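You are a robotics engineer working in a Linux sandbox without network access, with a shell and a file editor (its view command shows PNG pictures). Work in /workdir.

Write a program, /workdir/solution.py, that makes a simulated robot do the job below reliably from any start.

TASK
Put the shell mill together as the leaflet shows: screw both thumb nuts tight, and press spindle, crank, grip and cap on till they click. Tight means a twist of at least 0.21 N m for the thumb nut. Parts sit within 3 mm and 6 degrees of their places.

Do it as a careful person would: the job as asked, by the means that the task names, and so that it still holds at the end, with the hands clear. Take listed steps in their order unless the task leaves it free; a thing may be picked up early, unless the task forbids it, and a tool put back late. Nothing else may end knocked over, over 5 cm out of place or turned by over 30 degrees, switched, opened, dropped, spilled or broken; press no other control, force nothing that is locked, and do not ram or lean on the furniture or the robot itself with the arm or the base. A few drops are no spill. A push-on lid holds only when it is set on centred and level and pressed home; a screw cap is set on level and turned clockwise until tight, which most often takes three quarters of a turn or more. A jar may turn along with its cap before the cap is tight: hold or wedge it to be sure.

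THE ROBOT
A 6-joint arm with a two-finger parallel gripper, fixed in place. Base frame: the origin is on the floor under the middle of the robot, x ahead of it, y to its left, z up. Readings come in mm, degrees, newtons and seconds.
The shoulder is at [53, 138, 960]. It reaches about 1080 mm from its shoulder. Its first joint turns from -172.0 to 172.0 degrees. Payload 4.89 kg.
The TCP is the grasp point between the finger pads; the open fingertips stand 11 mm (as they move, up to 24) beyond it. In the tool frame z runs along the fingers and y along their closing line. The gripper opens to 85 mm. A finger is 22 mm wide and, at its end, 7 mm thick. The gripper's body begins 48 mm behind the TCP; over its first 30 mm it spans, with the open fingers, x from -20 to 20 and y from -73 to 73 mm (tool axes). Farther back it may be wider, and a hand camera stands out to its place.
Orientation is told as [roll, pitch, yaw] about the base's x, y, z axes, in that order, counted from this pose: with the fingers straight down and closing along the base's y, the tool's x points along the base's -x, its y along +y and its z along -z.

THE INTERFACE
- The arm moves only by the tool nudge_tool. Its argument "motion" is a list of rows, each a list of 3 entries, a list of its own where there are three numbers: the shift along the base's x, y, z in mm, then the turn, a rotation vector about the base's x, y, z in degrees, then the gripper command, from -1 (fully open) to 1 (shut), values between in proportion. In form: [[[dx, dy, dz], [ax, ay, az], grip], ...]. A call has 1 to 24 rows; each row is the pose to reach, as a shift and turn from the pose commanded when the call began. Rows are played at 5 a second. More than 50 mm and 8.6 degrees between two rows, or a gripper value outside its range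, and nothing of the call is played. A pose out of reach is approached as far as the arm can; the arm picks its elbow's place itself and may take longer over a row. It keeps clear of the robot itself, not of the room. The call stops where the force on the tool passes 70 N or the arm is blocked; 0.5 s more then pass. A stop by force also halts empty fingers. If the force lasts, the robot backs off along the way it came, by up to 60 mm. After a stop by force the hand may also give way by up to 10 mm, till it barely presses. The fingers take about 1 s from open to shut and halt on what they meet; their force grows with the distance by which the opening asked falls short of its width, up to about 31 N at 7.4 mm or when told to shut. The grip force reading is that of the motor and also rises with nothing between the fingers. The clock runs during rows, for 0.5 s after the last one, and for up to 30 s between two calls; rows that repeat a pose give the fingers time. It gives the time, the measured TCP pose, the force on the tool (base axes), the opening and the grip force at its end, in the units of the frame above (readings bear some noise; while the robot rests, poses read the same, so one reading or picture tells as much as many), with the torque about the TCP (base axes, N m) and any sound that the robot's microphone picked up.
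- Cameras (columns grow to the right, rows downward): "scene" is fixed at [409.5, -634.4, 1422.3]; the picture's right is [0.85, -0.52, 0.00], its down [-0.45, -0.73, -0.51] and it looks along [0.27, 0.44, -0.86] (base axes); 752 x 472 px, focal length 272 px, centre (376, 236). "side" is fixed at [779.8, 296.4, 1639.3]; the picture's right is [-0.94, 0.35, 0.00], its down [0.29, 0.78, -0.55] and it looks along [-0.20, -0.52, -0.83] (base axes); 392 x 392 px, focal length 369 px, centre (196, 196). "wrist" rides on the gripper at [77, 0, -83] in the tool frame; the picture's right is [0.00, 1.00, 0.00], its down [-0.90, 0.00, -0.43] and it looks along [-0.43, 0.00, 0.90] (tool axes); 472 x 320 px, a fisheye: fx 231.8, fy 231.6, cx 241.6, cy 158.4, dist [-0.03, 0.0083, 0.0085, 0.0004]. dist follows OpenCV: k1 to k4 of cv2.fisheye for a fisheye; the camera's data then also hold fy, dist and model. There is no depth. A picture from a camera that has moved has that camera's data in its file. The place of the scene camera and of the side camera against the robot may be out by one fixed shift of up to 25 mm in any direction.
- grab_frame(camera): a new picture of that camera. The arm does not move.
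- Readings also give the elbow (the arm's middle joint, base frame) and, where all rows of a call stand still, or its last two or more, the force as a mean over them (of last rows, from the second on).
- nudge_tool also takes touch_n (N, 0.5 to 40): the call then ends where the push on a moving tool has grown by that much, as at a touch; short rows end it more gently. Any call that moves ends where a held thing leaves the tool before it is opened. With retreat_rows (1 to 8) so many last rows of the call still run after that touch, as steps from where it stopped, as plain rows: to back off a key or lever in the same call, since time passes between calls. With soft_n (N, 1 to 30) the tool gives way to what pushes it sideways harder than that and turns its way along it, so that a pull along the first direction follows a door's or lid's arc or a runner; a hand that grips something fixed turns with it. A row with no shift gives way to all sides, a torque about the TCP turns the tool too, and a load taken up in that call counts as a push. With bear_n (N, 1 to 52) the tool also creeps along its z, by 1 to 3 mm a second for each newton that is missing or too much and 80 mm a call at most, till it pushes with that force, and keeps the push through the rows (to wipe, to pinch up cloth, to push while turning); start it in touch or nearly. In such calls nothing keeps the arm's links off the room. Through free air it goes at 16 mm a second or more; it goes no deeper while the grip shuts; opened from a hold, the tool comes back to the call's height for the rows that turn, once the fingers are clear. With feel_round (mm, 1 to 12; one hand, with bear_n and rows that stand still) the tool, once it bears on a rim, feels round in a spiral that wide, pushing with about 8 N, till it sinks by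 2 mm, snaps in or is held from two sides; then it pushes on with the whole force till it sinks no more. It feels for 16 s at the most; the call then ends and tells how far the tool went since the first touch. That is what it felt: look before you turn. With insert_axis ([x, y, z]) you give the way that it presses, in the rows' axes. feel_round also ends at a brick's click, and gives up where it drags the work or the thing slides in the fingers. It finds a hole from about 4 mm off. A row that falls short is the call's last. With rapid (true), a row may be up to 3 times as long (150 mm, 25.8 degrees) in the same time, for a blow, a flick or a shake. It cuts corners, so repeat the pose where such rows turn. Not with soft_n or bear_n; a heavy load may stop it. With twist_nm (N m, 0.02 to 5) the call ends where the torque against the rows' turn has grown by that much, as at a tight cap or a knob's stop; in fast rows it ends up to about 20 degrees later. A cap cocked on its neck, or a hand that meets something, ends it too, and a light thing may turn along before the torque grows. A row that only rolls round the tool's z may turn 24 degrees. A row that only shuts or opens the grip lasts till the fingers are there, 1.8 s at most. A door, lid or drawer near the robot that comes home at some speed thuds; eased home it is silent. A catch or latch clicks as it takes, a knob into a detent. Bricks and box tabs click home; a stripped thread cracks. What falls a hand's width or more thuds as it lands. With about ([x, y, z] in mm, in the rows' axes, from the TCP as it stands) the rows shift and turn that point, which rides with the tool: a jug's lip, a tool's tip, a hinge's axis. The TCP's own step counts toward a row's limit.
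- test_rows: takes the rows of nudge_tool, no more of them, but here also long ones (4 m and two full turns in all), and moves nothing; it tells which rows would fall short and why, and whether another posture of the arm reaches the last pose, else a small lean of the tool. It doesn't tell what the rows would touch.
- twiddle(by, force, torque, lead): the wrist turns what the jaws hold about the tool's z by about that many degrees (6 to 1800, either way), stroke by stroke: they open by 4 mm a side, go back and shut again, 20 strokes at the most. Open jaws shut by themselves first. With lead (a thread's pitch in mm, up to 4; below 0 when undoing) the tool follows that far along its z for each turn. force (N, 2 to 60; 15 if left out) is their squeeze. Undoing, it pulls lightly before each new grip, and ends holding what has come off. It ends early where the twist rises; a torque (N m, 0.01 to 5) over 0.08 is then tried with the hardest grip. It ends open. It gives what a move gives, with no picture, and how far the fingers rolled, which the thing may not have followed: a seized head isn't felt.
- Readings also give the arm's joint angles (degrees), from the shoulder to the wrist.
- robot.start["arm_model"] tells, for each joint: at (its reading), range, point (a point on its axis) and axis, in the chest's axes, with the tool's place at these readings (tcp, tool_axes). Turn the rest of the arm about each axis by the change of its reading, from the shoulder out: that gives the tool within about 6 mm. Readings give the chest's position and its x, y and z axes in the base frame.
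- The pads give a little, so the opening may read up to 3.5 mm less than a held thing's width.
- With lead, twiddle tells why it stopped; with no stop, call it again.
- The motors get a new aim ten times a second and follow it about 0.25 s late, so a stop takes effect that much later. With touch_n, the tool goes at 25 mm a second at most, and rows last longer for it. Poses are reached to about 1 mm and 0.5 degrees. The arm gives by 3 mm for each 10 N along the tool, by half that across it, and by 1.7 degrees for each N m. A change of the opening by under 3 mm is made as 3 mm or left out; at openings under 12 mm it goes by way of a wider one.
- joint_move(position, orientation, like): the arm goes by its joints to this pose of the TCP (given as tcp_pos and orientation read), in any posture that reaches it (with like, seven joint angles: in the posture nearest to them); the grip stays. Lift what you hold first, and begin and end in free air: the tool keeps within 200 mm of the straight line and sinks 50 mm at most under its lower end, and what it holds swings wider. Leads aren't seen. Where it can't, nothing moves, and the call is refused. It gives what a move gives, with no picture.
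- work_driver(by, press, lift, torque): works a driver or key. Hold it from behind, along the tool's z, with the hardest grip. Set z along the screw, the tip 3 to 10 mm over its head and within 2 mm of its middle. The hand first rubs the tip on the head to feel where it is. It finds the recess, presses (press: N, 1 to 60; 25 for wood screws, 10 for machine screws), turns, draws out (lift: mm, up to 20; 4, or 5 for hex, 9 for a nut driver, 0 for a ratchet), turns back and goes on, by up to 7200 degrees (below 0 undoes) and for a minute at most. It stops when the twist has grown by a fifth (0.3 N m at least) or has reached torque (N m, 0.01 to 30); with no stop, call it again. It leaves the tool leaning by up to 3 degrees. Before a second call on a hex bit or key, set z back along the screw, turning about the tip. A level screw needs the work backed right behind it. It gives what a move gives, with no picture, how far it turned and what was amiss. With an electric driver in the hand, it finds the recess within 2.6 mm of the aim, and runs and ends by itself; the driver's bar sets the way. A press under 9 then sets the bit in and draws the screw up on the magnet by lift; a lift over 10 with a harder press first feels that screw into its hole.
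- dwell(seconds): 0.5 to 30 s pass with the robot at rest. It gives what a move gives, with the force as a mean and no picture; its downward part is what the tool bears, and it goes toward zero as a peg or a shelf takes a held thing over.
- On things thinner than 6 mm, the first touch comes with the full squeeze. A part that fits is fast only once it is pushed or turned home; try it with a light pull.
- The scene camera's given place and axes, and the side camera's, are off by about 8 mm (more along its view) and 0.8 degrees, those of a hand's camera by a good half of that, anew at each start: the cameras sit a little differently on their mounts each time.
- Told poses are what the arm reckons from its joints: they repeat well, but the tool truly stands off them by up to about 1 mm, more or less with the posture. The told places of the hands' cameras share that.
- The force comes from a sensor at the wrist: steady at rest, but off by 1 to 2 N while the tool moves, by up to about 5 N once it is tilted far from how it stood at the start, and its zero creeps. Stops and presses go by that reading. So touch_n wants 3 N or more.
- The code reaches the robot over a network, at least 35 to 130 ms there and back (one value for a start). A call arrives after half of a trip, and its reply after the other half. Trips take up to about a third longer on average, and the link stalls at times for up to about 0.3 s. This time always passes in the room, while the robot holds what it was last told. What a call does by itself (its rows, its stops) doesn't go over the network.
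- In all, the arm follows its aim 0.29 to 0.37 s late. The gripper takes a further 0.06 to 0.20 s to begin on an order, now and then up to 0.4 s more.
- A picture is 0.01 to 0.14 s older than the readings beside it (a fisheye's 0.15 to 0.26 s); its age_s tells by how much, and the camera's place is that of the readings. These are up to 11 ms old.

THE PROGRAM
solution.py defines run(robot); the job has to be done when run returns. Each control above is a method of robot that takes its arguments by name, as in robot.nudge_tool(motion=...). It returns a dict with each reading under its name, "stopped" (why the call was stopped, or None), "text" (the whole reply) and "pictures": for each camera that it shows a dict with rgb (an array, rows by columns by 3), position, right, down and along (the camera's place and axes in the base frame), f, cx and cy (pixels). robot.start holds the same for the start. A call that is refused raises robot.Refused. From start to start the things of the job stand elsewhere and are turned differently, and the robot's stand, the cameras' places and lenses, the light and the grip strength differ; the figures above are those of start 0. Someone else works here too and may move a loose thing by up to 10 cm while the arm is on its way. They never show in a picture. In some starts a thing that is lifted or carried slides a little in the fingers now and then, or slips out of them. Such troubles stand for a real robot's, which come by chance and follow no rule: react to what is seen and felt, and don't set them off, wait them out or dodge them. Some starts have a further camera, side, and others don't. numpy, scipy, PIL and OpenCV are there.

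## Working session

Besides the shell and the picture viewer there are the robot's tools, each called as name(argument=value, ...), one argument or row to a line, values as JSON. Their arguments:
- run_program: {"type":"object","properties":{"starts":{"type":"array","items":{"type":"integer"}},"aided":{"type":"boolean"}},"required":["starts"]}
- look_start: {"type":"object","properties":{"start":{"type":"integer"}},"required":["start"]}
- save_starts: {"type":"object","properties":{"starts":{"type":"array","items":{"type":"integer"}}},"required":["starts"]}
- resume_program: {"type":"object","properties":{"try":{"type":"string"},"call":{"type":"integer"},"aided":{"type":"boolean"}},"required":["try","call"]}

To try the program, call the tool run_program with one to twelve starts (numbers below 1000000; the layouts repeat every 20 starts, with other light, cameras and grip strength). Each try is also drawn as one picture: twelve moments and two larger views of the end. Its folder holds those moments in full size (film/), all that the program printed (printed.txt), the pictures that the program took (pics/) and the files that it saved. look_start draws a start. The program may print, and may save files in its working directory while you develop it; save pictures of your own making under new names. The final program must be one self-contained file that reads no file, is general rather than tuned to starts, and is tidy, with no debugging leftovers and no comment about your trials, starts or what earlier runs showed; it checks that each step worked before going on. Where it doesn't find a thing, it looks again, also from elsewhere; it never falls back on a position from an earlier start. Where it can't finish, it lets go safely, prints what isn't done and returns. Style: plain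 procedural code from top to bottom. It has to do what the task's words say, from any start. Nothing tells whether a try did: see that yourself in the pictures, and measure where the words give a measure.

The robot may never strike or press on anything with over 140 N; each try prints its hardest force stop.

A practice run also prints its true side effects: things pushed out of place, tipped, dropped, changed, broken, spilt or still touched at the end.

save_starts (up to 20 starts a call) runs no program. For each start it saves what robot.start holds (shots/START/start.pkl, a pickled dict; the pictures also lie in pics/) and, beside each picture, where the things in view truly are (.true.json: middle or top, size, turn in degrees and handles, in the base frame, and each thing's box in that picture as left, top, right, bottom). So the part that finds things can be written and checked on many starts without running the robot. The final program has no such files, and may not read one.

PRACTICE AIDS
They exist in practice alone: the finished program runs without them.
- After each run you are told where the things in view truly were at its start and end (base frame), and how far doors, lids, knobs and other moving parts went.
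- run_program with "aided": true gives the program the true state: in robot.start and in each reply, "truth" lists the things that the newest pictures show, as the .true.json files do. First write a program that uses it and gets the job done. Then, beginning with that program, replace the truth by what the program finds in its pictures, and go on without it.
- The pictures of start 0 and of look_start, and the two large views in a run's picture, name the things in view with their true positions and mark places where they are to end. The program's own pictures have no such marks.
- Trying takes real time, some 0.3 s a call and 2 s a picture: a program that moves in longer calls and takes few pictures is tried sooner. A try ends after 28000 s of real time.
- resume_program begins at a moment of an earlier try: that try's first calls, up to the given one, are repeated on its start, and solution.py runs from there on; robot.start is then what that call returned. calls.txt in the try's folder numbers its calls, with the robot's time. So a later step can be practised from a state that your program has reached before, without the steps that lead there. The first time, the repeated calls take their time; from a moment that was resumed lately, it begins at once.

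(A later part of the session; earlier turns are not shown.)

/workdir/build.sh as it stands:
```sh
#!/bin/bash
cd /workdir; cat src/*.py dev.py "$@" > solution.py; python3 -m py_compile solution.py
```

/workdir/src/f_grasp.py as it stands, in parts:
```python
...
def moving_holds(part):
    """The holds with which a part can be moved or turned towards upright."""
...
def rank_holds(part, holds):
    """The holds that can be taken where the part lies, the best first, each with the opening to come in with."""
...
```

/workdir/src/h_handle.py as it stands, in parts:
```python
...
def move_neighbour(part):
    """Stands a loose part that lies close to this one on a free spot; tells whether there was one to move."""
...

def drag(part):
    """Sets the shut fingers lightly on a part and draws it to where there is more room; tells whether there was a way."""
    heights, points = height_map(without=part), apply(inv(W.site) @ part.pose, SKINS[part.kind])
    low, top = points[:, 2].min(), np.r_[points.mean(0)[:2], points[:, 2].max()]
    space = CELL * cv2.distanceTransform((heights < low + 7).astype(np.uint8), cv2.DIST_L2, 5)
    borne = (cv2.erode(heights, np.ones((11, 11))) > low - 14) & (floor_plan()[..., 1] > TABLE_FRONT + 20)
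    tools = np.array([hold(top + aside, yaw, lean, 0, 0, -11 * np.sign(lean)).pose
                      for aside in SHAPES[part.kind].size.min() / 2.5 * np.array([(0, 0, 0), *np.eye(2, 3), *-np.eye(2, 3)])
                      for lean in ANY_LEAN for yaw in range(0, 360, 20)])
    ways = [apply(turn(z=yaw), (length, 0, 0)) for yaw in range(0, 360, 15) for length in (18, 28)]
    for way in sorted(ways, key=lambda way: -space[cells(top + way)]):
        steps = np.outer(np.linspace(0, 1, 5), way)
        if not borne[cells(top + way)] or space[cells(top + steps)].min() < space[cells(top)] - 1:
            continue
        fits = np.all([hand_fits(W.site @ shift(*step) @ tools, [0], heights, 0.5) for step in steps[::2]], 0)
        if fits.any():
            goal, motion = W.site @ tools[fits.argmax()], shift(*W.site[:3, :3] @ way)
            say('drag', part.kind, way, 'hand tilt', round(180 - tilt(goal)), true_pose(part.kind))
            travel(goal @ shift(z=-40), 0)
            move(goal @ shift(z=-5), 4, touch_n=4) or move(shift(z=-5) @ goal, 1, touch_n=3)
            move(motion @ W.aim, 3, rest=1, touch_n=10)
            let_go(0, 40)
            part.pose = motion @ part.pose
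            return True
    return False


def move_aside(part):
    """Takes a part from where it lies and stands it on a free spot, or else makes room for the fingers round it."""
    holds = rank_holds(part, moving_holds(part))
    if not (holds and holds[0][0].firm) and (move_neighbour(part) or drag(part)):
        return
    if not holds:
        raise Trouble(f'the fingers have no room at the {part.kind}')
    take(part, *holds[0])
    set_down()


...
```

```bash
cd /workdir && cat src/g_look.py src/j_run.py main_dev.py dev.py
```

```text
# ---------------------------------------------------------------- looking round

def find_board(views, attempt):
    """Finds the board, the mill on it and the leaflet behind it.  Takes two closer views and adds them to the others."""
    W.parts, W.mount = [], np.eye(4)
    W.fixed = W.clutter = np.full(CELLS, 300, np.float32)
    W.site, _ = search(views, board_marks([25]), np.eye(4), (100, -800, 600, -200), (900, 800, 900, 20), 30 + 40 * attempt)
    near = [look(camera_pose(apply(W.site, (x + 40 * attempt, y, 0)), 90, pitch, 440 / np.sin(np.radians(pitch))))
            for x, y, pitch in ((-90, -60, 75), (60, 160, 48))]
    views += near
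    W.site, _ = search(near, board_marks([7, 18]), W.site, (-40, -40, -40, -5), (40, 40, 40, 5))
    W.site, board_share = fit(BOARD_SHAPE, W.site, near, (20, 20, 20, 0.01, 0.01, 3), reaches=(4, 3, 2, 1.5))
    W.mill, mill_share = fit(MILL, W.site, near, (20, 20, 5, 0.01, 0.01, 5))
    say('board', W.site[:3, 3], heading(W.site[:3, 0]), board_share, mill_share)
    if min(board_share, mill_share) < 0.35:
        raise Trouble('the board with the mill was not found')
    bare = apply(W.site, list(product(range(-300, 301, 20), range(-170, -90, 20), [0])))
    colours = [view.image[tuple(project(view, bare)[in_picture(view, project(view, bare))].astype(int).T[::-1])] for view in near]
    W.white = np.log(np.median(np.vstack(colours), 0) + 6)
    leaflet, _ = search(near, leaflet_marks(), W.site, (-250, 170, -BOARD_THICK, -30), (250, 450, -BOARD_THICK, 30), 8)
    W.leaflet, _ = fit(LEAFLET, leaflet, near, (15, 15, 0.01, 0.01, 0.01, 5), reaches=(8, 6, 4, 3, 2))
    map_fixtures()
    W.clutter = np.full(CELLS, 150, np.float32)
    new_part('mill', W.mill, 'mill').seat = np.eye(4)


def map_fixtures():
    plan, (half, deep, high) = floor_plan(), LEAFLET.size / [2, 2, 1]
    x, y, _ = np.abs(np.moveaxis(apply(inv(W.leaflet) @ W.site, plan), 2, 0))
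    tent = np.where(x < half + 10, high * (1 - np.maximum(y - 10, 0) / deep), 0) - BOARD_THICK
    W.fixed = np.maximum(plan[..., 2], tent).astype(np.float32)


def measure_mill(overviews):
    """Looks at the mill from six sides, to learn its place and how the hand camera sits."""
    sides = ((180, 70), (150, 45), (90, 40), (30, 45), (0, 70), (90, 90))
    views = [look(camera_pose(apply(W.mill, (0, 0, 100)), yaw, pitch, 235)) for yaw, pitch in sides]
    share = calibrate(views, (12, 10, 8, 6, 4, 3, 2, 1.5, 1.5))
    say('cal', share, desc(W.mill), W.mount[:3, 3], rotvec(W.mount), W.bias)
    if share < 0.45:
        raise Trouble('the mill could not be measured')
    for view in overviews:
        view.pose = view.told @ W.mount
    board = shift(z=W.mill[2, 3] - W.site[2, 3]) @ W.site
    W.site, _ = fit(BOARD_SHAPE, board, overviews, (5, 5, 0.01, 0.01, 0.01, 1), reaches=(3, 2, 1.5))
    say('site', desc(W.mill))
    place_mill(W.mill)
    map_fixtures()


def place_mill(pose):
    W.mill = pose
    for part in W.parts:
        if part.seat is not None:
            part.pose = pose @ part.seat


def built(but=None):
    """The shapes and poses of the mill and of what is on it."""
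    return [(SHAPES[part.kind], part.pose) for part in W.parts if part.seat is not None and part.name != but]


def follow_mill(views):
    """Corrects the mill's place from views of it; gives the share of its edges found."""
    screens = built(but='mill') + ([(SHAPES[W.held.kind], views[0].tool @ W.in_hand)] if W.held else [])
    pose, share = fit(MILL, W.mill, views, (3, 3, 0.01, 0.01, 0.01, 2), screens=screens)
    doubtful = len(views) == 1 and norm((pose - W.mill)[:3, 3]) > 1.5 and shown('mill', W.mill, views[0], screens) > 0.5 * share
    say('mill', desc(pose), doubtful, round(share, 2))
    if share > 0.4 and not doubtful:
        place_mill(pose)
    return share


def still_there(part, views):
    """Whether the views plainly show a loose part where it is thought to be."""
    near, screens = nearest_views(views, part.pose[:3, 3], 2), screens_for(part.kind, part.pose)
    share = fit(SHAPES[part.kind], part.pose, near, (1, 1, 1, 2, 2, 2), reaches=(2, 1.5, 1.5), screens=screens)[1]
    say('kept', part.kind, round(share, 2), miss(part.kind, part.pose))
    return share > 0.58 and not misled(part.kind, part.pose)


def survey():
    """Passes over the whole table and finds all the parts that are not on the mill yet."""
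    W.surveys += 1
    way, y = (1, -50) if W.surveys % 2 else (-1, -30 - 45 * (W.surveys // 2 % 2))
    views = []
    for x in range(-480, 301, 130):
        pose = W.site @ shift(way * (x + 77), y, 227) @ hand(90 - 90 * way)
        wide = cv2.dilate(height_map(), np.ones((9, 9), np.uint8))
        views.append(look(shift(z=max(0, 15 - room([pose], hand_points(85), wide)[0])) @ pose, 85))
    near = nearest_views(views, W.mill[:3, 3], 3)
    if follow_mill(near) < 0.4:
        starts = [W.mill @ shift(x, y) @ turn(z=yaw) for x, y in product(range(-112, 113, 28), repeat=2) for yaw in (-8, 0, 8)]
        place_mill(settle('mill', locate('mill', starts, near)[1], near))
    W.parts = [part for part in W.parts if part.name or (W.searches < 4 and still_there(part, views))]
    missing = Counter(kind_of(name) for name in ['holder', *PLACES]) - Counter(part.kind for part in W.parts)
    find_parts(missing.elements(), views)


def dark_end_up(pose, views):
    """The spindle's pose, turned end for end if need be so that its dark end is its upper one."""
    lower, upper = [sum(sample(view, view.image.sum(2), apply(pose, np.outer(heights, UP))).sum() for view in views)
                    for heights in ((6, 10, 14), (128, 132, 136))]
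    return pose if upper < lower else pose @ about(SHAPES['spindle'].middle, turn(x=180))


def refit(kind, pose, views, screens):
    """The best pose near a known one, whichever way up the part may lie."""
    gap = ground_gap(kind, pose)
    for _ in range(2):
        before = inv(W.site) @ pose
        middle, yaw = apply(before, SKINS[kind].mean(0)), heading(before[:3, 2 if kind == 'spindle' else 0])
        starts = [pose, *(lies(kind, middle, yaw) if gap < 25 else [])]
        starts += list(tumbled(kind, [apply(pose, SHAPES[kind].middle)] * 150)) if gap > 6 else []
        pose = locate(kind, starts, views, screens, aloft=gap > 6)[1]
        if norm(apply(inv(W.site) @ pose - before, SKINS[kind].mean(0))) < 3:
            break
    return dark_end_up(pose, views) if kind == 'spindle' else settle(kind, pose, views)


def examine(part):
    """Looks at a part from two sides, or more if need be, and fits its pose."""
    kind, shape, views, screens = part.kind, SHAPES[part.kind], [], screens_for(part.kind, part.pose)
    standing = kind == 'spindle' and tilt(part.pose) < 20
    W.misses.append((kind, apply(part.pose, shape.middle)))  # till it has been seen
    for pitch in (55, 55, 65, 45) if standing else (88, 50, 62, 75):
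        views.append(look(viewpoint(apply(part.pose, shape.middle), 150 + 0.6 * max(shape.size), pitch, views, part)))
        if len(views) < 2:
            continue
        if standing:
            pose, _ = fit(shape, part.pose, views, (2, 2, 0.01, 1, 1, 0.01), screens=screens)
        else:
            pose = refit(kind, part.pose, views[-3:], screens)
        shares, gap = [shown(kind, pose, view, screens) for view in views], ground_gap(kind, pose)
        say('examine', kind, desc(pose), np.round(shares, 2), 'gap', round(gap, 1), miss(kind, pose), draw_all(kind, views, pose), keep_views('ex', part, views))
        rests = abs(gap) < 4 or (gap > 0 and len(views) > 2)
        if rests and min(shares[-2:]) > 0.4 and np.mean(shares[-3:]) > 0.75 - 0.065 * len(views):
            part.pose = pose
            W.misses.pop()
            return
        if max(shares[-2:]) < 0.3 or shares[-1] < 0.12:
            break
    raise Lost(f'the {kind} is not where it was seen')


def mill_views():
    """Two views from high over the mill, always from the same places."""
    return [look(camera_pose(apply(W.site, (0, 0, 120)), 90, pitch, 270), 85) for pitch in (58, 90)]


def changes(old, new):
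    """How surely each pixel differs between two views from one place (0 to 1)."""
    before, after, near = light(old), light(new), np.ones((3, 3))
    excess = np.maximum(0, np.maximum(after - cv2.dilate(before, near), cv2.erode(before, near) - after))
    return np.clip(cv2.GaussianBlur(np.minimum(norm(excess * [1, 2, 2], axis=2), 0.4), (0, 0), 1.5) / 0.25 - 0.2, 0, 1)


def find_fallen(part):
    """Looks for a fallen part on and round the mill, where the views of that have changed; tells whether it is there."""
    kind, shape, views = part.kind, SHAPES[part.kind], mill_views()
    layers = [changes(old, new) for old, new in zip(W.before, views)]
    points, heights = W.random.choice(SKINS[kind], 60), cv2.dilate(height_map(without=part), np.ones((5, 5), np.uint8))

    def changed(places):
        return sum(weight * sample(view, layer, places) for weight, view, layer in zip((0.4, 0.6), views, layers))

    def cover(poses):
        afloat = np.clip(room(poses, points, heights) / 15, 0, 1)
        return changed(points @ np.swapaxes(poses[:, :3, :3], 1, 2) + poses[:, None, :3, 3]).mean(1) * (1 - afloat)

    spots = apply(W.mill, list(product(range(-130, 131, 5), range(-130, 131, 5), range(5, 215, 6))))
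    odds = changed(spots) ** 8
    say('fallen odds', kind, odds.sum(), keep_views('fallen', part, views))
    if odds.sum() < 0.5:
        return False
    poses = tumbled(kind, W.random.choice(spots, 300, p=odds / odds.sum()))
    for size in np.linspace(1, 0.2, 40):
        steps = size * W.random.normal(size=(len(poses), 6))
        tries = poses @ np.array([shift(*5 * step[:3]) @ about(shape.middle, turn(*8 * step[3:])) for step in steps])
        poses = np.where((cover(tries) > cover(poses))[:, None, None], tries, poses)
    value, pose, share = locate(kind, poses[np.argsort(-cover(poses))[:200]], views, built(), aloft=True)
    say('fallen', kind, desc(pose), round(value), round(share, 2), cover(pose[None]), miss(kind, pose), draw_all('fallen_' + kind, views, pose))
    if share < 0.45 or cover(pose[None])[0] < 0.3:
        return False
    W.parts = [other for other in W.parts if other is not part] + [part]
    part.pose, part.name, part.seat = pose, None, None
    return True


def shown(kind, pose, view, screens=()):
    """The share of a part's edges that a view shows at this pose."""
    return fit(SHAPES[kind], pose, [view], (0.1, 0.1, 0.1, 0.1, 0.1, 0.1), reaches=(2,), screens=screens)[1]


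# ---------------------------------------------------------------- the job

def begin(robot):
    W.robot, W.arm, W.chest = robot, robot.start['arm_model'], shift(*robot.start['chest position'])
    W.bias, W.mount, W.opening, W.clicks, W.surveys = np.zeros(3), np.eye(4), 85.0, 0, 0
    W.parts, W.misses, W.troubles, W.held, W.fallen, W.searches = [], [], [], None, None, 0
    W.random = np.random.default_rng(0)
    note(robot.start)
    W.aim = W.tool


def get_bearings():
    """Finds and measures the mill, from other places if need be, and then finds the parts."""
    views = [make_view(picture) for picture in W.robot.start['pictures'].values()]
    for attempt in range(4):
        try:
            find_board(views, attempt)
            measure_mill(views[-2:])
            survey()
            W.before = mill_views()
            return
        except (Trouble, W.robot.Refused):
            say('TROUBLE', traceback.format_exc())
            if attempt == 3:
                raise


def build(steps):
    """Goes through the steps, striking each off the list once it has worked."""
    while steps:
        try:
            if W.troubles:
                recover(W.troubles[-1])
            do_step(steps[0])
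            W.troubles, W.fallen, W.searches, W.before = [], None, 0, mill_views()
            say('DONE', steps[0], keep(steps[0].replace(' ', '_')))
            steps.pop(0)
        except (Trouble, W.robot.Refused) as trouble:
            W.troubles.append(trouble)
            if len(W.troubles) > 11:
                raise


def withdraw():
    """Puts down whatever is still in the fingers, and lifts the hand clear."""
    if W.held:
        try:
            set_down()
        except (Trouble, W.robot.Refused):
            move(shift(z=-350) @ W.aim, 5, touch_n=5)
            let_go(W.width + 10)
    move(shift(z=60) @ W.aim, 10, rest=1, touch_n=10)


def run(robot):
    begin(robot)
    steps = list(PLACES)
    try:
        get_bearings()
        build(steps)
        print('The mill is put together.')
    except Exception as error:
        say('FAILED', traceback.format_exc())
        print(f'Gave up: {error}. Not done: {", ".join(steps)}.')
    withdraw()
_run = run
def run(robot): _run(Proxy(robot))


# ---------------------------------------------------------------- DEV
import pickle, os, time, traceback
np.set_printoptions(precision=2, suppress=True, linewidth=200)
NAMES = {'mill drawer': 'drawer', 'coil spring': 'spring', 'cone burr': 'cone', 'ring burr': 'ring', 'red hopper': 'hopper', 'bridge bar': 'bar', 'blue spacer': 'spacer', 'mill spindle': 'spindle', 'thumb nut': 'nut', 'crank arm': 'crank', 'crank grip': 'grip', 'spindle cap': 'cap'}
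class Proxy:
    def __init__(s, robot): s.r = robot; s.start = robot.start; s.Refused = robot.Refused; s.n = 0; s.spent = {}; s.t0 = time.time(); s.truth = robot.start.get('truth', []); s.log = open('log.txt', 'w')
    def __getattr__(s, name):
        f = getattr(s.r, name)
        def call(**k):
            t0 = time.time(); r = f(**k); s.n += 1; s.spent[name] = s.spent.get(name, 0) + time.time() - t0
            if 'truth' in r: s.truth = r['truth']
            if 'tcp_pos' in r:
                known = ('time', 'tcp_pos', 'orientation', 'contact_force', 'torque', 'width', 'grasp_force', 'joint angles', 'elbow', 'joints allow', 'chest', 'mean force', 'truth', 'stops so far')
                extra = [l for l in r['text'].split('\n') if not l.startswith(known)]
                p = apply(inv(W.site), np.array(r['tcp_pos']) + W.bias) if hasattr(W, 'site') else r['tcp_pos']
                F = np.array(r['contact_force']) @ W.site[:3, :3] if hasattr(W, 'site') else 0
                print(s.n, name, len(k.get('motion', [])), {a: b for a, b in k.items() if a != 'motion'}, 't', r['time'], 'p', np.round(p, 1), 'F', np.round(F, 1), 'T', r['torque'], 'w', r['width'], r['grasp_force'], ' | '.join(extra), file=s.log, flush=True)
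            else: print(s.n, name, k if name != 'test_rows' else r['text'], file=s.log, flush=True)
            return r
        return call
def say(*a):
    print('   #', *a, file=W.robot.log, flush=True)
def desc(pose, frame=None):
    T = inv(W.site if frame is None else frame) @ pose
    return f'{np.round(T[:3, 3], 1)} ax {np.round(np.degrees(np.arcsin(np.clip(T[:2, 2], -1, 1))), 1)} tilt {tilt(T):.1f} yaw {heading(T[:3, 0]):.1f}'
def true_pose(kind=None):
    return [(NAMES[t['name']], np.round(apply(inv(W.site), t['centre']), 1).tolist(), t['tilt'], t['yaw']) for t in W.robot.truth if t['name'] in NAMES and kind in (None, NAMES[t['name']])]
def keep(tag):
    pickle.dump({k: v for k, v in vars(W).items() if k not in ('robot', 'before')}, open(f'state_{tag}.pkl', 'wb')); say('KEEP', tag, 'sim', W.reply['time'], 'real', round(time.time() - W.robot.t0), {k: round(v) for k, v in W.robot.spent.items()}, 'cpu', round(time.process_time())); return ''
def restore(robot, run, tag, n):
    import glob
    vars(W).update(pickle.load(open(glob.glob(f"/workdir/runs/{run:03d}_*/state_{tag}.pkl" if isinstance(run, int) else f"/workdir/runs/{run}/state_{tag}.pkl")[0], 'rb'))); W.robot = Proxy(robot); W.robot.n = n
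def draw(name, view, items, size=400):
    P = [project(view, outline(s, T, view)[0]) for s, T in items]
    uv = project(view, apply(items[0][1], items[0][0].corners)); c = (uv.max(0) + uv.min(0)) / 2; k = size / ((uv.max(0) - uv.min(0)).max() + 30)
    A = np.array([[-k, 0, size / 2 + k * c[0]], [0, -k, size / 2 + k * c[1]]])
    im = cv2.warpAffine((255 * (view.image / 255) ** .65).astype(np.uint8), A, (size, size), flags=cv2.INTER_CUBIC)[:, :, ::-1].copy()
    for uv, col in zip(P, ((0, 255, 0), (255, 255, 0), (255, 0, 255))):
        for p in uv @ A[:, :2].T + A[:, 2]: cv2.circle(im, (int(p[0] * 8), int(p[1] * 8)), 8, col, -1, cv2.LINE_AA, 3)
    if name: cv2.imwrite(f'd{W.robot.n:03d}_{name}.png', im)
    return im

def miss(kind, pose):
    ts = [t for t in getattr(W.robot, 'truth', []) if NAMES.get(t['name']) == kind]
    if not ts: return ''
    m = apply(pose, SHAPES[kind].middle); t = min(ts, key=lambda t: norm(m - t['centre']))
    return f"TRUTH-off {np.round((t['centre'] - m) @ W.site[:3, :3], 1)} tilt {t['tilt']}"
def draw_all(name, views, pose):
    shape = SHAPES[name.split('_')[-1]]
    cv2.imwrite(f'd{W.robot.n:03d}_{name}.jpg', np.hstack([draw(None, v, [(shape, pose)], 220) for v in views[-2:]])); return ''
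def in_hand_report(view, pose, share):
    k = W.held.kind; now = inv(view.tool) @ pose; draw_all('hand_' + k, [view], pose)
    return np.round(apply(now - W.in_hand, SHAPES[k].middle), 1), np.round(rotvec(now @ inv(W.in_hand)), 1), round(share, 2), miss(k, view.tool @ W.in_hand)
def keep_views(tag, part, views):
    if tag == 'ex' and not W.fallen: return ''
    slim = lambda vs: [(v.lens, v.hand) for v in vs]
    pickle.dump(dict(W={k: v for k, v in vars(W).items() if k not in ('robot', 'before', 'reply')}, part=part, before=slim(W.before), views=slim(views), truth=W.robot.truth), open(f'k{W.robot.n:03d}_{tag}_{part.kind}.pkl', 'wb')); return ''
```

```bash
cd /workdir && cat src/i_build.py; cat lg.sh rep.sh both.sh
```

```text
# ---------------------------------------------------------------- putting the parts on

def height_over(seat):
    """How far the held part is above its seat."""
    return (inv(W.mill @ seat) @ W.tool @ W.in_hand)[2, 3]


def hover(pose):
    """Carries the held part to a pose in the mill's frame, and looks how the part sits and where the mill stands."""
    view = look(tool_for(W.mill @ pose))
    follow_held(view)
    if follow_mill([view]) < 0.3:
        raise Lost('the mill is not where it was')


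def sink(seat, height, step, at_rest):
    """Lowers the held part to a height over its seat, giving way to side forces; tells whether it got there."""
    while True:
        before = height_over(seat)
        way = height - (inv(W.mill @ seat) @ W.aim @ W.in_hand)[2, 3]
        stopped = move(shift(z=way) @ W.aim, step, touch_n=5, rest=2)
        push = (W.force - at_rest) * [1, 1, 0]
        say('sink', bool(stopped), round(height_over(seat), 1), (W.force - at_rest) @ W.mill[:3, :3])
        if norm(push) > 1.5:
            move(shift(*0.15 * push + 0.3 * unit(push)) @ W.aim, rest=1)
        if not stopped or before - height_over(seat) < 1:
            return not stopped
        step = min(step, 1.5)


def probe(seat, at_rest):
    """Feels for the way on, a little to each side of where the held part has stuck; tells whether it found one."""
    stuck, start = height_over(seat), W.aim
    if W.held.kind == 'bar' and stuck < ENTRIES['bar'][0] - 10:
        tries = [about(W.mill[:3, 3], turn(z=angle)) for angle in (1.2, -1.2, 2.4, -2.4)]
    else:
        rings = [(1.5, 60), (3.0, 45)] if stuck > ENTRIES[W.held.kind][0] - 10 else [(1.0, 90)]
        tries = [shift(*apply(turn(z=heading(W.mill[:3, 1]) + angle), (radius, 0, 0)))
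                 for radius, spacing in rings for angle in range(0, 360, spacing)]
    for aside in tries:
        say('probe', aside[:3, 3])
        play([shift(z=stuck + 2.5 - height_over(seat)) @ W.aim, shift(z=2.5) @ aside @ start], rest=1)
        move(shift(z=-4) @ aside @ start, 1.5, touch_n=5, rest=1)
        if height_over(seat) < stuck - 2:
            return True
    play([shift(z=2.5) @ W.aim, shift(z=2.5) @ start], rest=1)
    return False


def thread_on(seat):
    """Leads the held part down to its seat."""
    kind = W.held.kind
    entry, stop, highest = ENTRIES[kind]
    hover(shift(z=entry + 14) @ seat)
    move(tool_for(W.mill @ shift(z=entry + 3) @ seat), 3, rest=3, touch_n=6)
    at_rest, probes = W.force, 0
    stages = [(max(entry - 9, stop), 1.5)] + [(stop + 9, 4)] * (entry > stop + 20) + [(stop, 1.5)]
    for height, step in stages:
        while height_over(seat) > height + 0.8 and not sink(seat, height, step, at_rest):
            if height_over(seat) < highest:
                return
            probes += 1
            if probes > 3 or not probe(seat, at_rest):
                if kind == 'spindle':  # it may be in its hole and have slid in the fingers: the click will tell
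                    return
                move(shift(z=entry + 14 - height_over(seat)) @ W.aim, 4, touch_n=12)
                raise Trouble(f'the {kind} does not go on')


def slide_in_drawer(seat):
    """Leads the held drawer most of the way in and rests it there."""
    hover(shift(0, -112, 14) @ seat)
    for y, z, step in ((-112, 3.5, 3), (-22, 3, 4)):
        if move(tool_for(W.mill @ shift(0, y, z) @ seat), step, rest=1, touch_n=6):
            move(tool_for(W.mill @ shift(0, -112, 3.5) @ seat), 4, touch_n=12)
            raise Trouble('the drawer does not go in')
    move(tool_for(W.mill @ shift(0, -22, -1) @ seat), 1.5, touch_n=3)


def shut_drawer():
    """Pushes the drawer home by its knob."""
    home = W.mill @ shift(0, -98.5, 28 + fingertip(0)) @ hand(90)
    along = W.mill[:3, 1]
    travel(shift(*-36 * along) @ home, 0)
    for _ in range(3):
        if (home - W.tool)[:3, 3] @ along > 9:
            move(shift(*-6 * along) @ home, 3, touch_n=6)
        move(shift(*3 * along) @ home, 1.2, touch_n=4)
        short = (home - W.tool)[:3, 3] @ along
        say('drawer short', round(short, 1))
        if short < 1.5:
            break
    move(shift(*-20 * along) @ W.aim, 6)
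    set_opening(50)
    if short > 2.5:
        raise Trouble('the drawer is not home')


def bear_down(forces, clicks):
    """Presses down, harder each time, till there has been a click, and then once more; tells whether there was one."""
    for force in forces:
        clicked = W.clicks > clicks
        play([W.aim] * 4, bear_n=force, insert_axis=[0, 0, -1])
        if clicked:
            break
    return W.clicks > clicks


def press(part):
    """Presses a part on with the fingertips; they stand to both sides of the spindle where that sticks out."""
    top, opening = (12, 14) if part.kind == 'crank' else (SHAPES[part.kind].size[2], 0)
    on_top = PLACES[part.name] @ shift(z=top + fingertip(opening)) @ hand(90)
    follow_mill([look(shift(z=22) @ W.mill @ on_top, opening)])
    goal = W.mill @ on_top
    touched = move(shift(z=6) @ goal, 4, touch_n=5) or move(shift(z=-6) @ goal, 1.5, touch_n=5)
    if touched and (W.tool - goal)[2, 3] < 6:
        bear_down((22, 28, 34, 40), part.clicks)
    say('pressed', part.name, (W.tool - goal)[2, 3], W.clicks - part.clicks)
    move(shift(z=35) @ W.aim, 6, rest=1)
    check(part)
    if W.clicks == part.clicks:
        raise Trouble(f'the {part.name} did not click')


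def screw(nut, by, torques):
    """Turns a nut on by so many degrees at most, for each torque; tells whether its twist rose to one of them."""
    grasp = hold((0, 0, 9.4), 0 if nut.name == 'left nut' else 180, 0, BANDS['nut'][0], 6.5)
    follow_mill([look(shift(z=30) @ nut.pose @ grasp.pose, grasp.width + 12)])
    if move(nut.pose @ grasp.pose, 4, rest=1, touch_n=6):
        let_go(grasp.width + 12)
        raise Trouble(f'the fingers do not get round the {nut.name}')
    stopped = None
    for torque in torques:
        left = by
        while left > 30 and not stopped:
            reply = note(W.robot.twiddle(by=min(left, 1800), force=25, torque=torque, lead=LEAD))
            W.aim, W.opening, stopped = W.tool, W.width, reply['stopped']
            left, nut.turned = left - max(reply['fingers rolled'], 90), nut.turned + reply['fingers rolled']
    nut.seat = PLACES[nut.name] @ shift(z=LEAD * max(THREAD - nut.turned, 0) / 360)
    place_mill(W.mill)
    say('screwed', nut.name, nut.turned, stopped, true_pose('nut'), true_pose('bar'))
    let_go(grasp.width + 12)
    return bool(stopped) and nut.turned > THREAD - 500


def tighten(nuts):
    """Draws the nuts tight in turn, so that the bar stays level, till neither gives any more."""
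    firm = 0
    for nut in nuts * 5:
        firm = firm + 1 if screw(nut, 360, TIGHT) else 0
        if firm == 3:
            return
    raise Trouble('the nuts are not tight')


def named(name):
    return next((part for part in W.parts if part.name == name), None)


def mount(part, name, seat):
    """Notes that a part is on the mill; a nut rests at the top of its thread at first."""
    part.name, part.turned = name, 0
    part.seat = PLACES[name] @ shift(z=LEAD * THREAD / 360) if part.kind == 'nut' else seat
    place_mill(W.mill)


def clear_lane():
    """Moves the loose parts out of the drawer's way."""
    for part in list(W.parts) * 3:
        if not part.name and part.kind != 'drawer' and in_drawer_lane(apply(part.pose, SKINS[part.kind])).any():
            examine(part)
            move_aside(part)


def put_on(name):
    """Fetches a part and sets it on the mill."""
    if name == 'drawer':
        clear_lane()
    part, seat = fetch(name)
    if not W.held:
        mount(part, name, seat)
        return part
    part.clicks = W.clicks
    if name == 'drawer':
        slide_in_drawer(seat)
    else:
        thread_on(seat)
    if name == 'spindle' and not bear_down([22] + [30] * 5, part.clicks):
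        move(shift(z=40) @ W.aim, 4, rest=1)
        raise Trouble('the spindle did not click')
    say('on', name, round(height_over(seat), 1))
    let_go(W.grasp.width + (6 if name == 'drawer' else 10), 45 if name == 'drawer' else 30)
    mount(part, name, seat)
    return part


def check(part):
    """Looks whether a part sits in its place; one that does not counts as loose again."""
    shape, views = SHAPES[part.kind], []
    for pitch in (60, 75, 50):
        views.append(look(viewpoint(apply(part.pose, shape.middle), 200, pitch, views, part)))
        follow_mill(views)
        pose, share = fit(shape, part.pose, views, (2, 2, 2, 3, 3, 3), screens=built(but=part.name))
        off, askew = norm(apply(pose - part.pose, shape.middle)), tilt(pose)
        say('check', part.name, round(share, 2), round(off, 1), round(askew, 1), miss(part.kind, part.pose), draw_all('check_' + part.kind, views, pose))
        if share > 0.35 and off < 4 and askew < 7:
            return
    W.parts, W.fallen, W.searches = [other for other in W.parts if other is not part], part, 0
    raise Lost(f'the {part.name} is not in its place')


def recover(trouble):
    """Frees the hand after a step that went wrong, and looks round again if something is lost."""
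    say('TROUBLE', repr(trouble))
    if W.held:
        set_opening(0)
        if W.width > 1.5:
            set_down()
        else:
            W.held, W.fallen, W.searches, trouble = None, W.held, 0, Lost('it fell')
    if isinstance(trouble, Lost):
        W.searches += 1
        if not (W.fallen and W.searches % 2 and find_fallen(W.fallen)):
            survey()


def do_step(name):
    """Puts a part on, makes it fast and checks it."""
    part = named(name) or put_on(name)
    if name in ('crank', 'grip', 'cap'):
        press(part)
        return
    if name == 'drawer':
        shut_drawer()
    elif name == 'left nut':
        screw(part, THREAD - 200 - part.turned, SNUG)
    elif name == 'right nut':
        screw(part, THREAD + 300 - part.turned, SNUG)
        tighten([named('left nut'), part])
    check(part)


#!/bin/bash
# lg.sh run[_startS] from to [width]
f=$(ls -d /workdir/runs/$(printf %03d ${1%%_*})_start${1#*_} 2>/dev/null || ls -d /workdir/runs/$(printf %03d ${1%%_*})_* | head -1)
awk -v a=$2 -v b=$3 '$1 ~ /^[0-9]+$/ {n=$1} n>=a && n<=b' $f/log.txt | grep -v grab_frame | sed 's/stops so far: [0-9]*, the hardest at [0-9]* N//; s/nudge_tool //; s/{} //; s/the force on the tool changed by as much as was asked/TOUCH/; s/; the commanded pose now lies on the row.s line, as far along as the tool got//; s/  */ /g' | cut -c1-${4:-260}
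#!/bin/bash
# rep.sh RUN : the unusual lines of each start's log
for d in /workdir/runs/$(printf %03d $1)_*; do echo "== ${d##*_} $(cat $d/printed.txt | tail -2 | tr '\n' ' ')"; python3 - $d/log.txt <<'PY'
import sys,re
n=0; probes=0
for l in open(sys.argv[1]):
    w=l.split()
    if not w: continue
    if w[0].isdigit():
        n=w[0]
        m=re.search(r'heard: (.*?)( \||$)',l.strip())
        if m and m[1]!='snap': print('  ',n,'HEARD',m[1])
        m=re.search(r'stopped.*',l)
        if m and 'changed by as much' not in l and 'rose to the torque' not in l: print('  ',n,m[0][:130])
        continue
    t=re.sub(r' +',' ',l.strip()[2:])
    if w[0]!='#': continue
    show=w[1] in('TROUBLE','NOT','set','push','LOOSE','redo')
    if w[1]=='probe': probes+=1
    if w[1]=='on':
        if probes: t+=f' probes {probes}'; show=True
        probes=0
    if w[1]=='slid': show=float(w[2])>3.5 or float(w[3])>5 or float(w[5])<.45
    if w[1]=='check': show=float(w[-3-w[::-1].index('TRUTH-off')-1])<.45 if 0 else (lambda v: v[0]<.45 or v[1]>2.6 or v[2]>4)([float(x) for x in re.findall(r'-?\d+\.?\d*',t)[:3]])
    if w[1]=='examine' and 'TRUTH' in t:
        v=[float(x) for x in re.search(r'TRUTH-off \[(.*?)\]',t)[1].split()]; show=sum(x*x for x in v)>2.6**2
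    if w[1]=='mill': show=float(w[-1])<.5
    if show: print('  ',n,t[:150])
PY
done
#!/bin/bash
# both.sh script arg : runs layouts 0-9 and 10-19 in parallel
export OMP_NUM_THREADS=1 OPENBLAS_NUM_THREADS=1
python3 "$@" $(seq 0 9) > /tmp/a.txt 2>&1 & python3 "$@" $(seq 10 19) > /tmp/b.txt 2>&1; wait; cat /tmp/a.txt /tmp/b.txt | sed 's/  */ /g'
```

```bash
cd /workdir && python3 - <<'EOF'
s=open('src/h_handle.py').read()
a=s.index('def drag(part):'); b=s.index('def move_aside(part):')
open('/tmp/drag_old.py','w').write(s[a:b])
s=s[:a]+s[b:]
s=s.replace('''    """Takes a part from where it lies and stands it on a free spot, or else makes room for the fingers round it."""
    holds = rank_holds(part, moving_holds(part))
    if not (holds and holds[0][0].firm) and (move_neighbour(part) or drag(part)):
''','''    """Takes a part from where it lies and stands it on a free spot, or else makes room for the fingers round it."""
    holds = rank_holds(part, moving_holds(part))
    if not (holds and holds[0][0].firm) and move_neighbour(part):
''')
open('src/h_handle.py','w').write(s)
EOF
./build.sh main_dev.py; cp -r src /tmp/src_028; grep -n "drag" src/*.py
```

```text
(no output)
```

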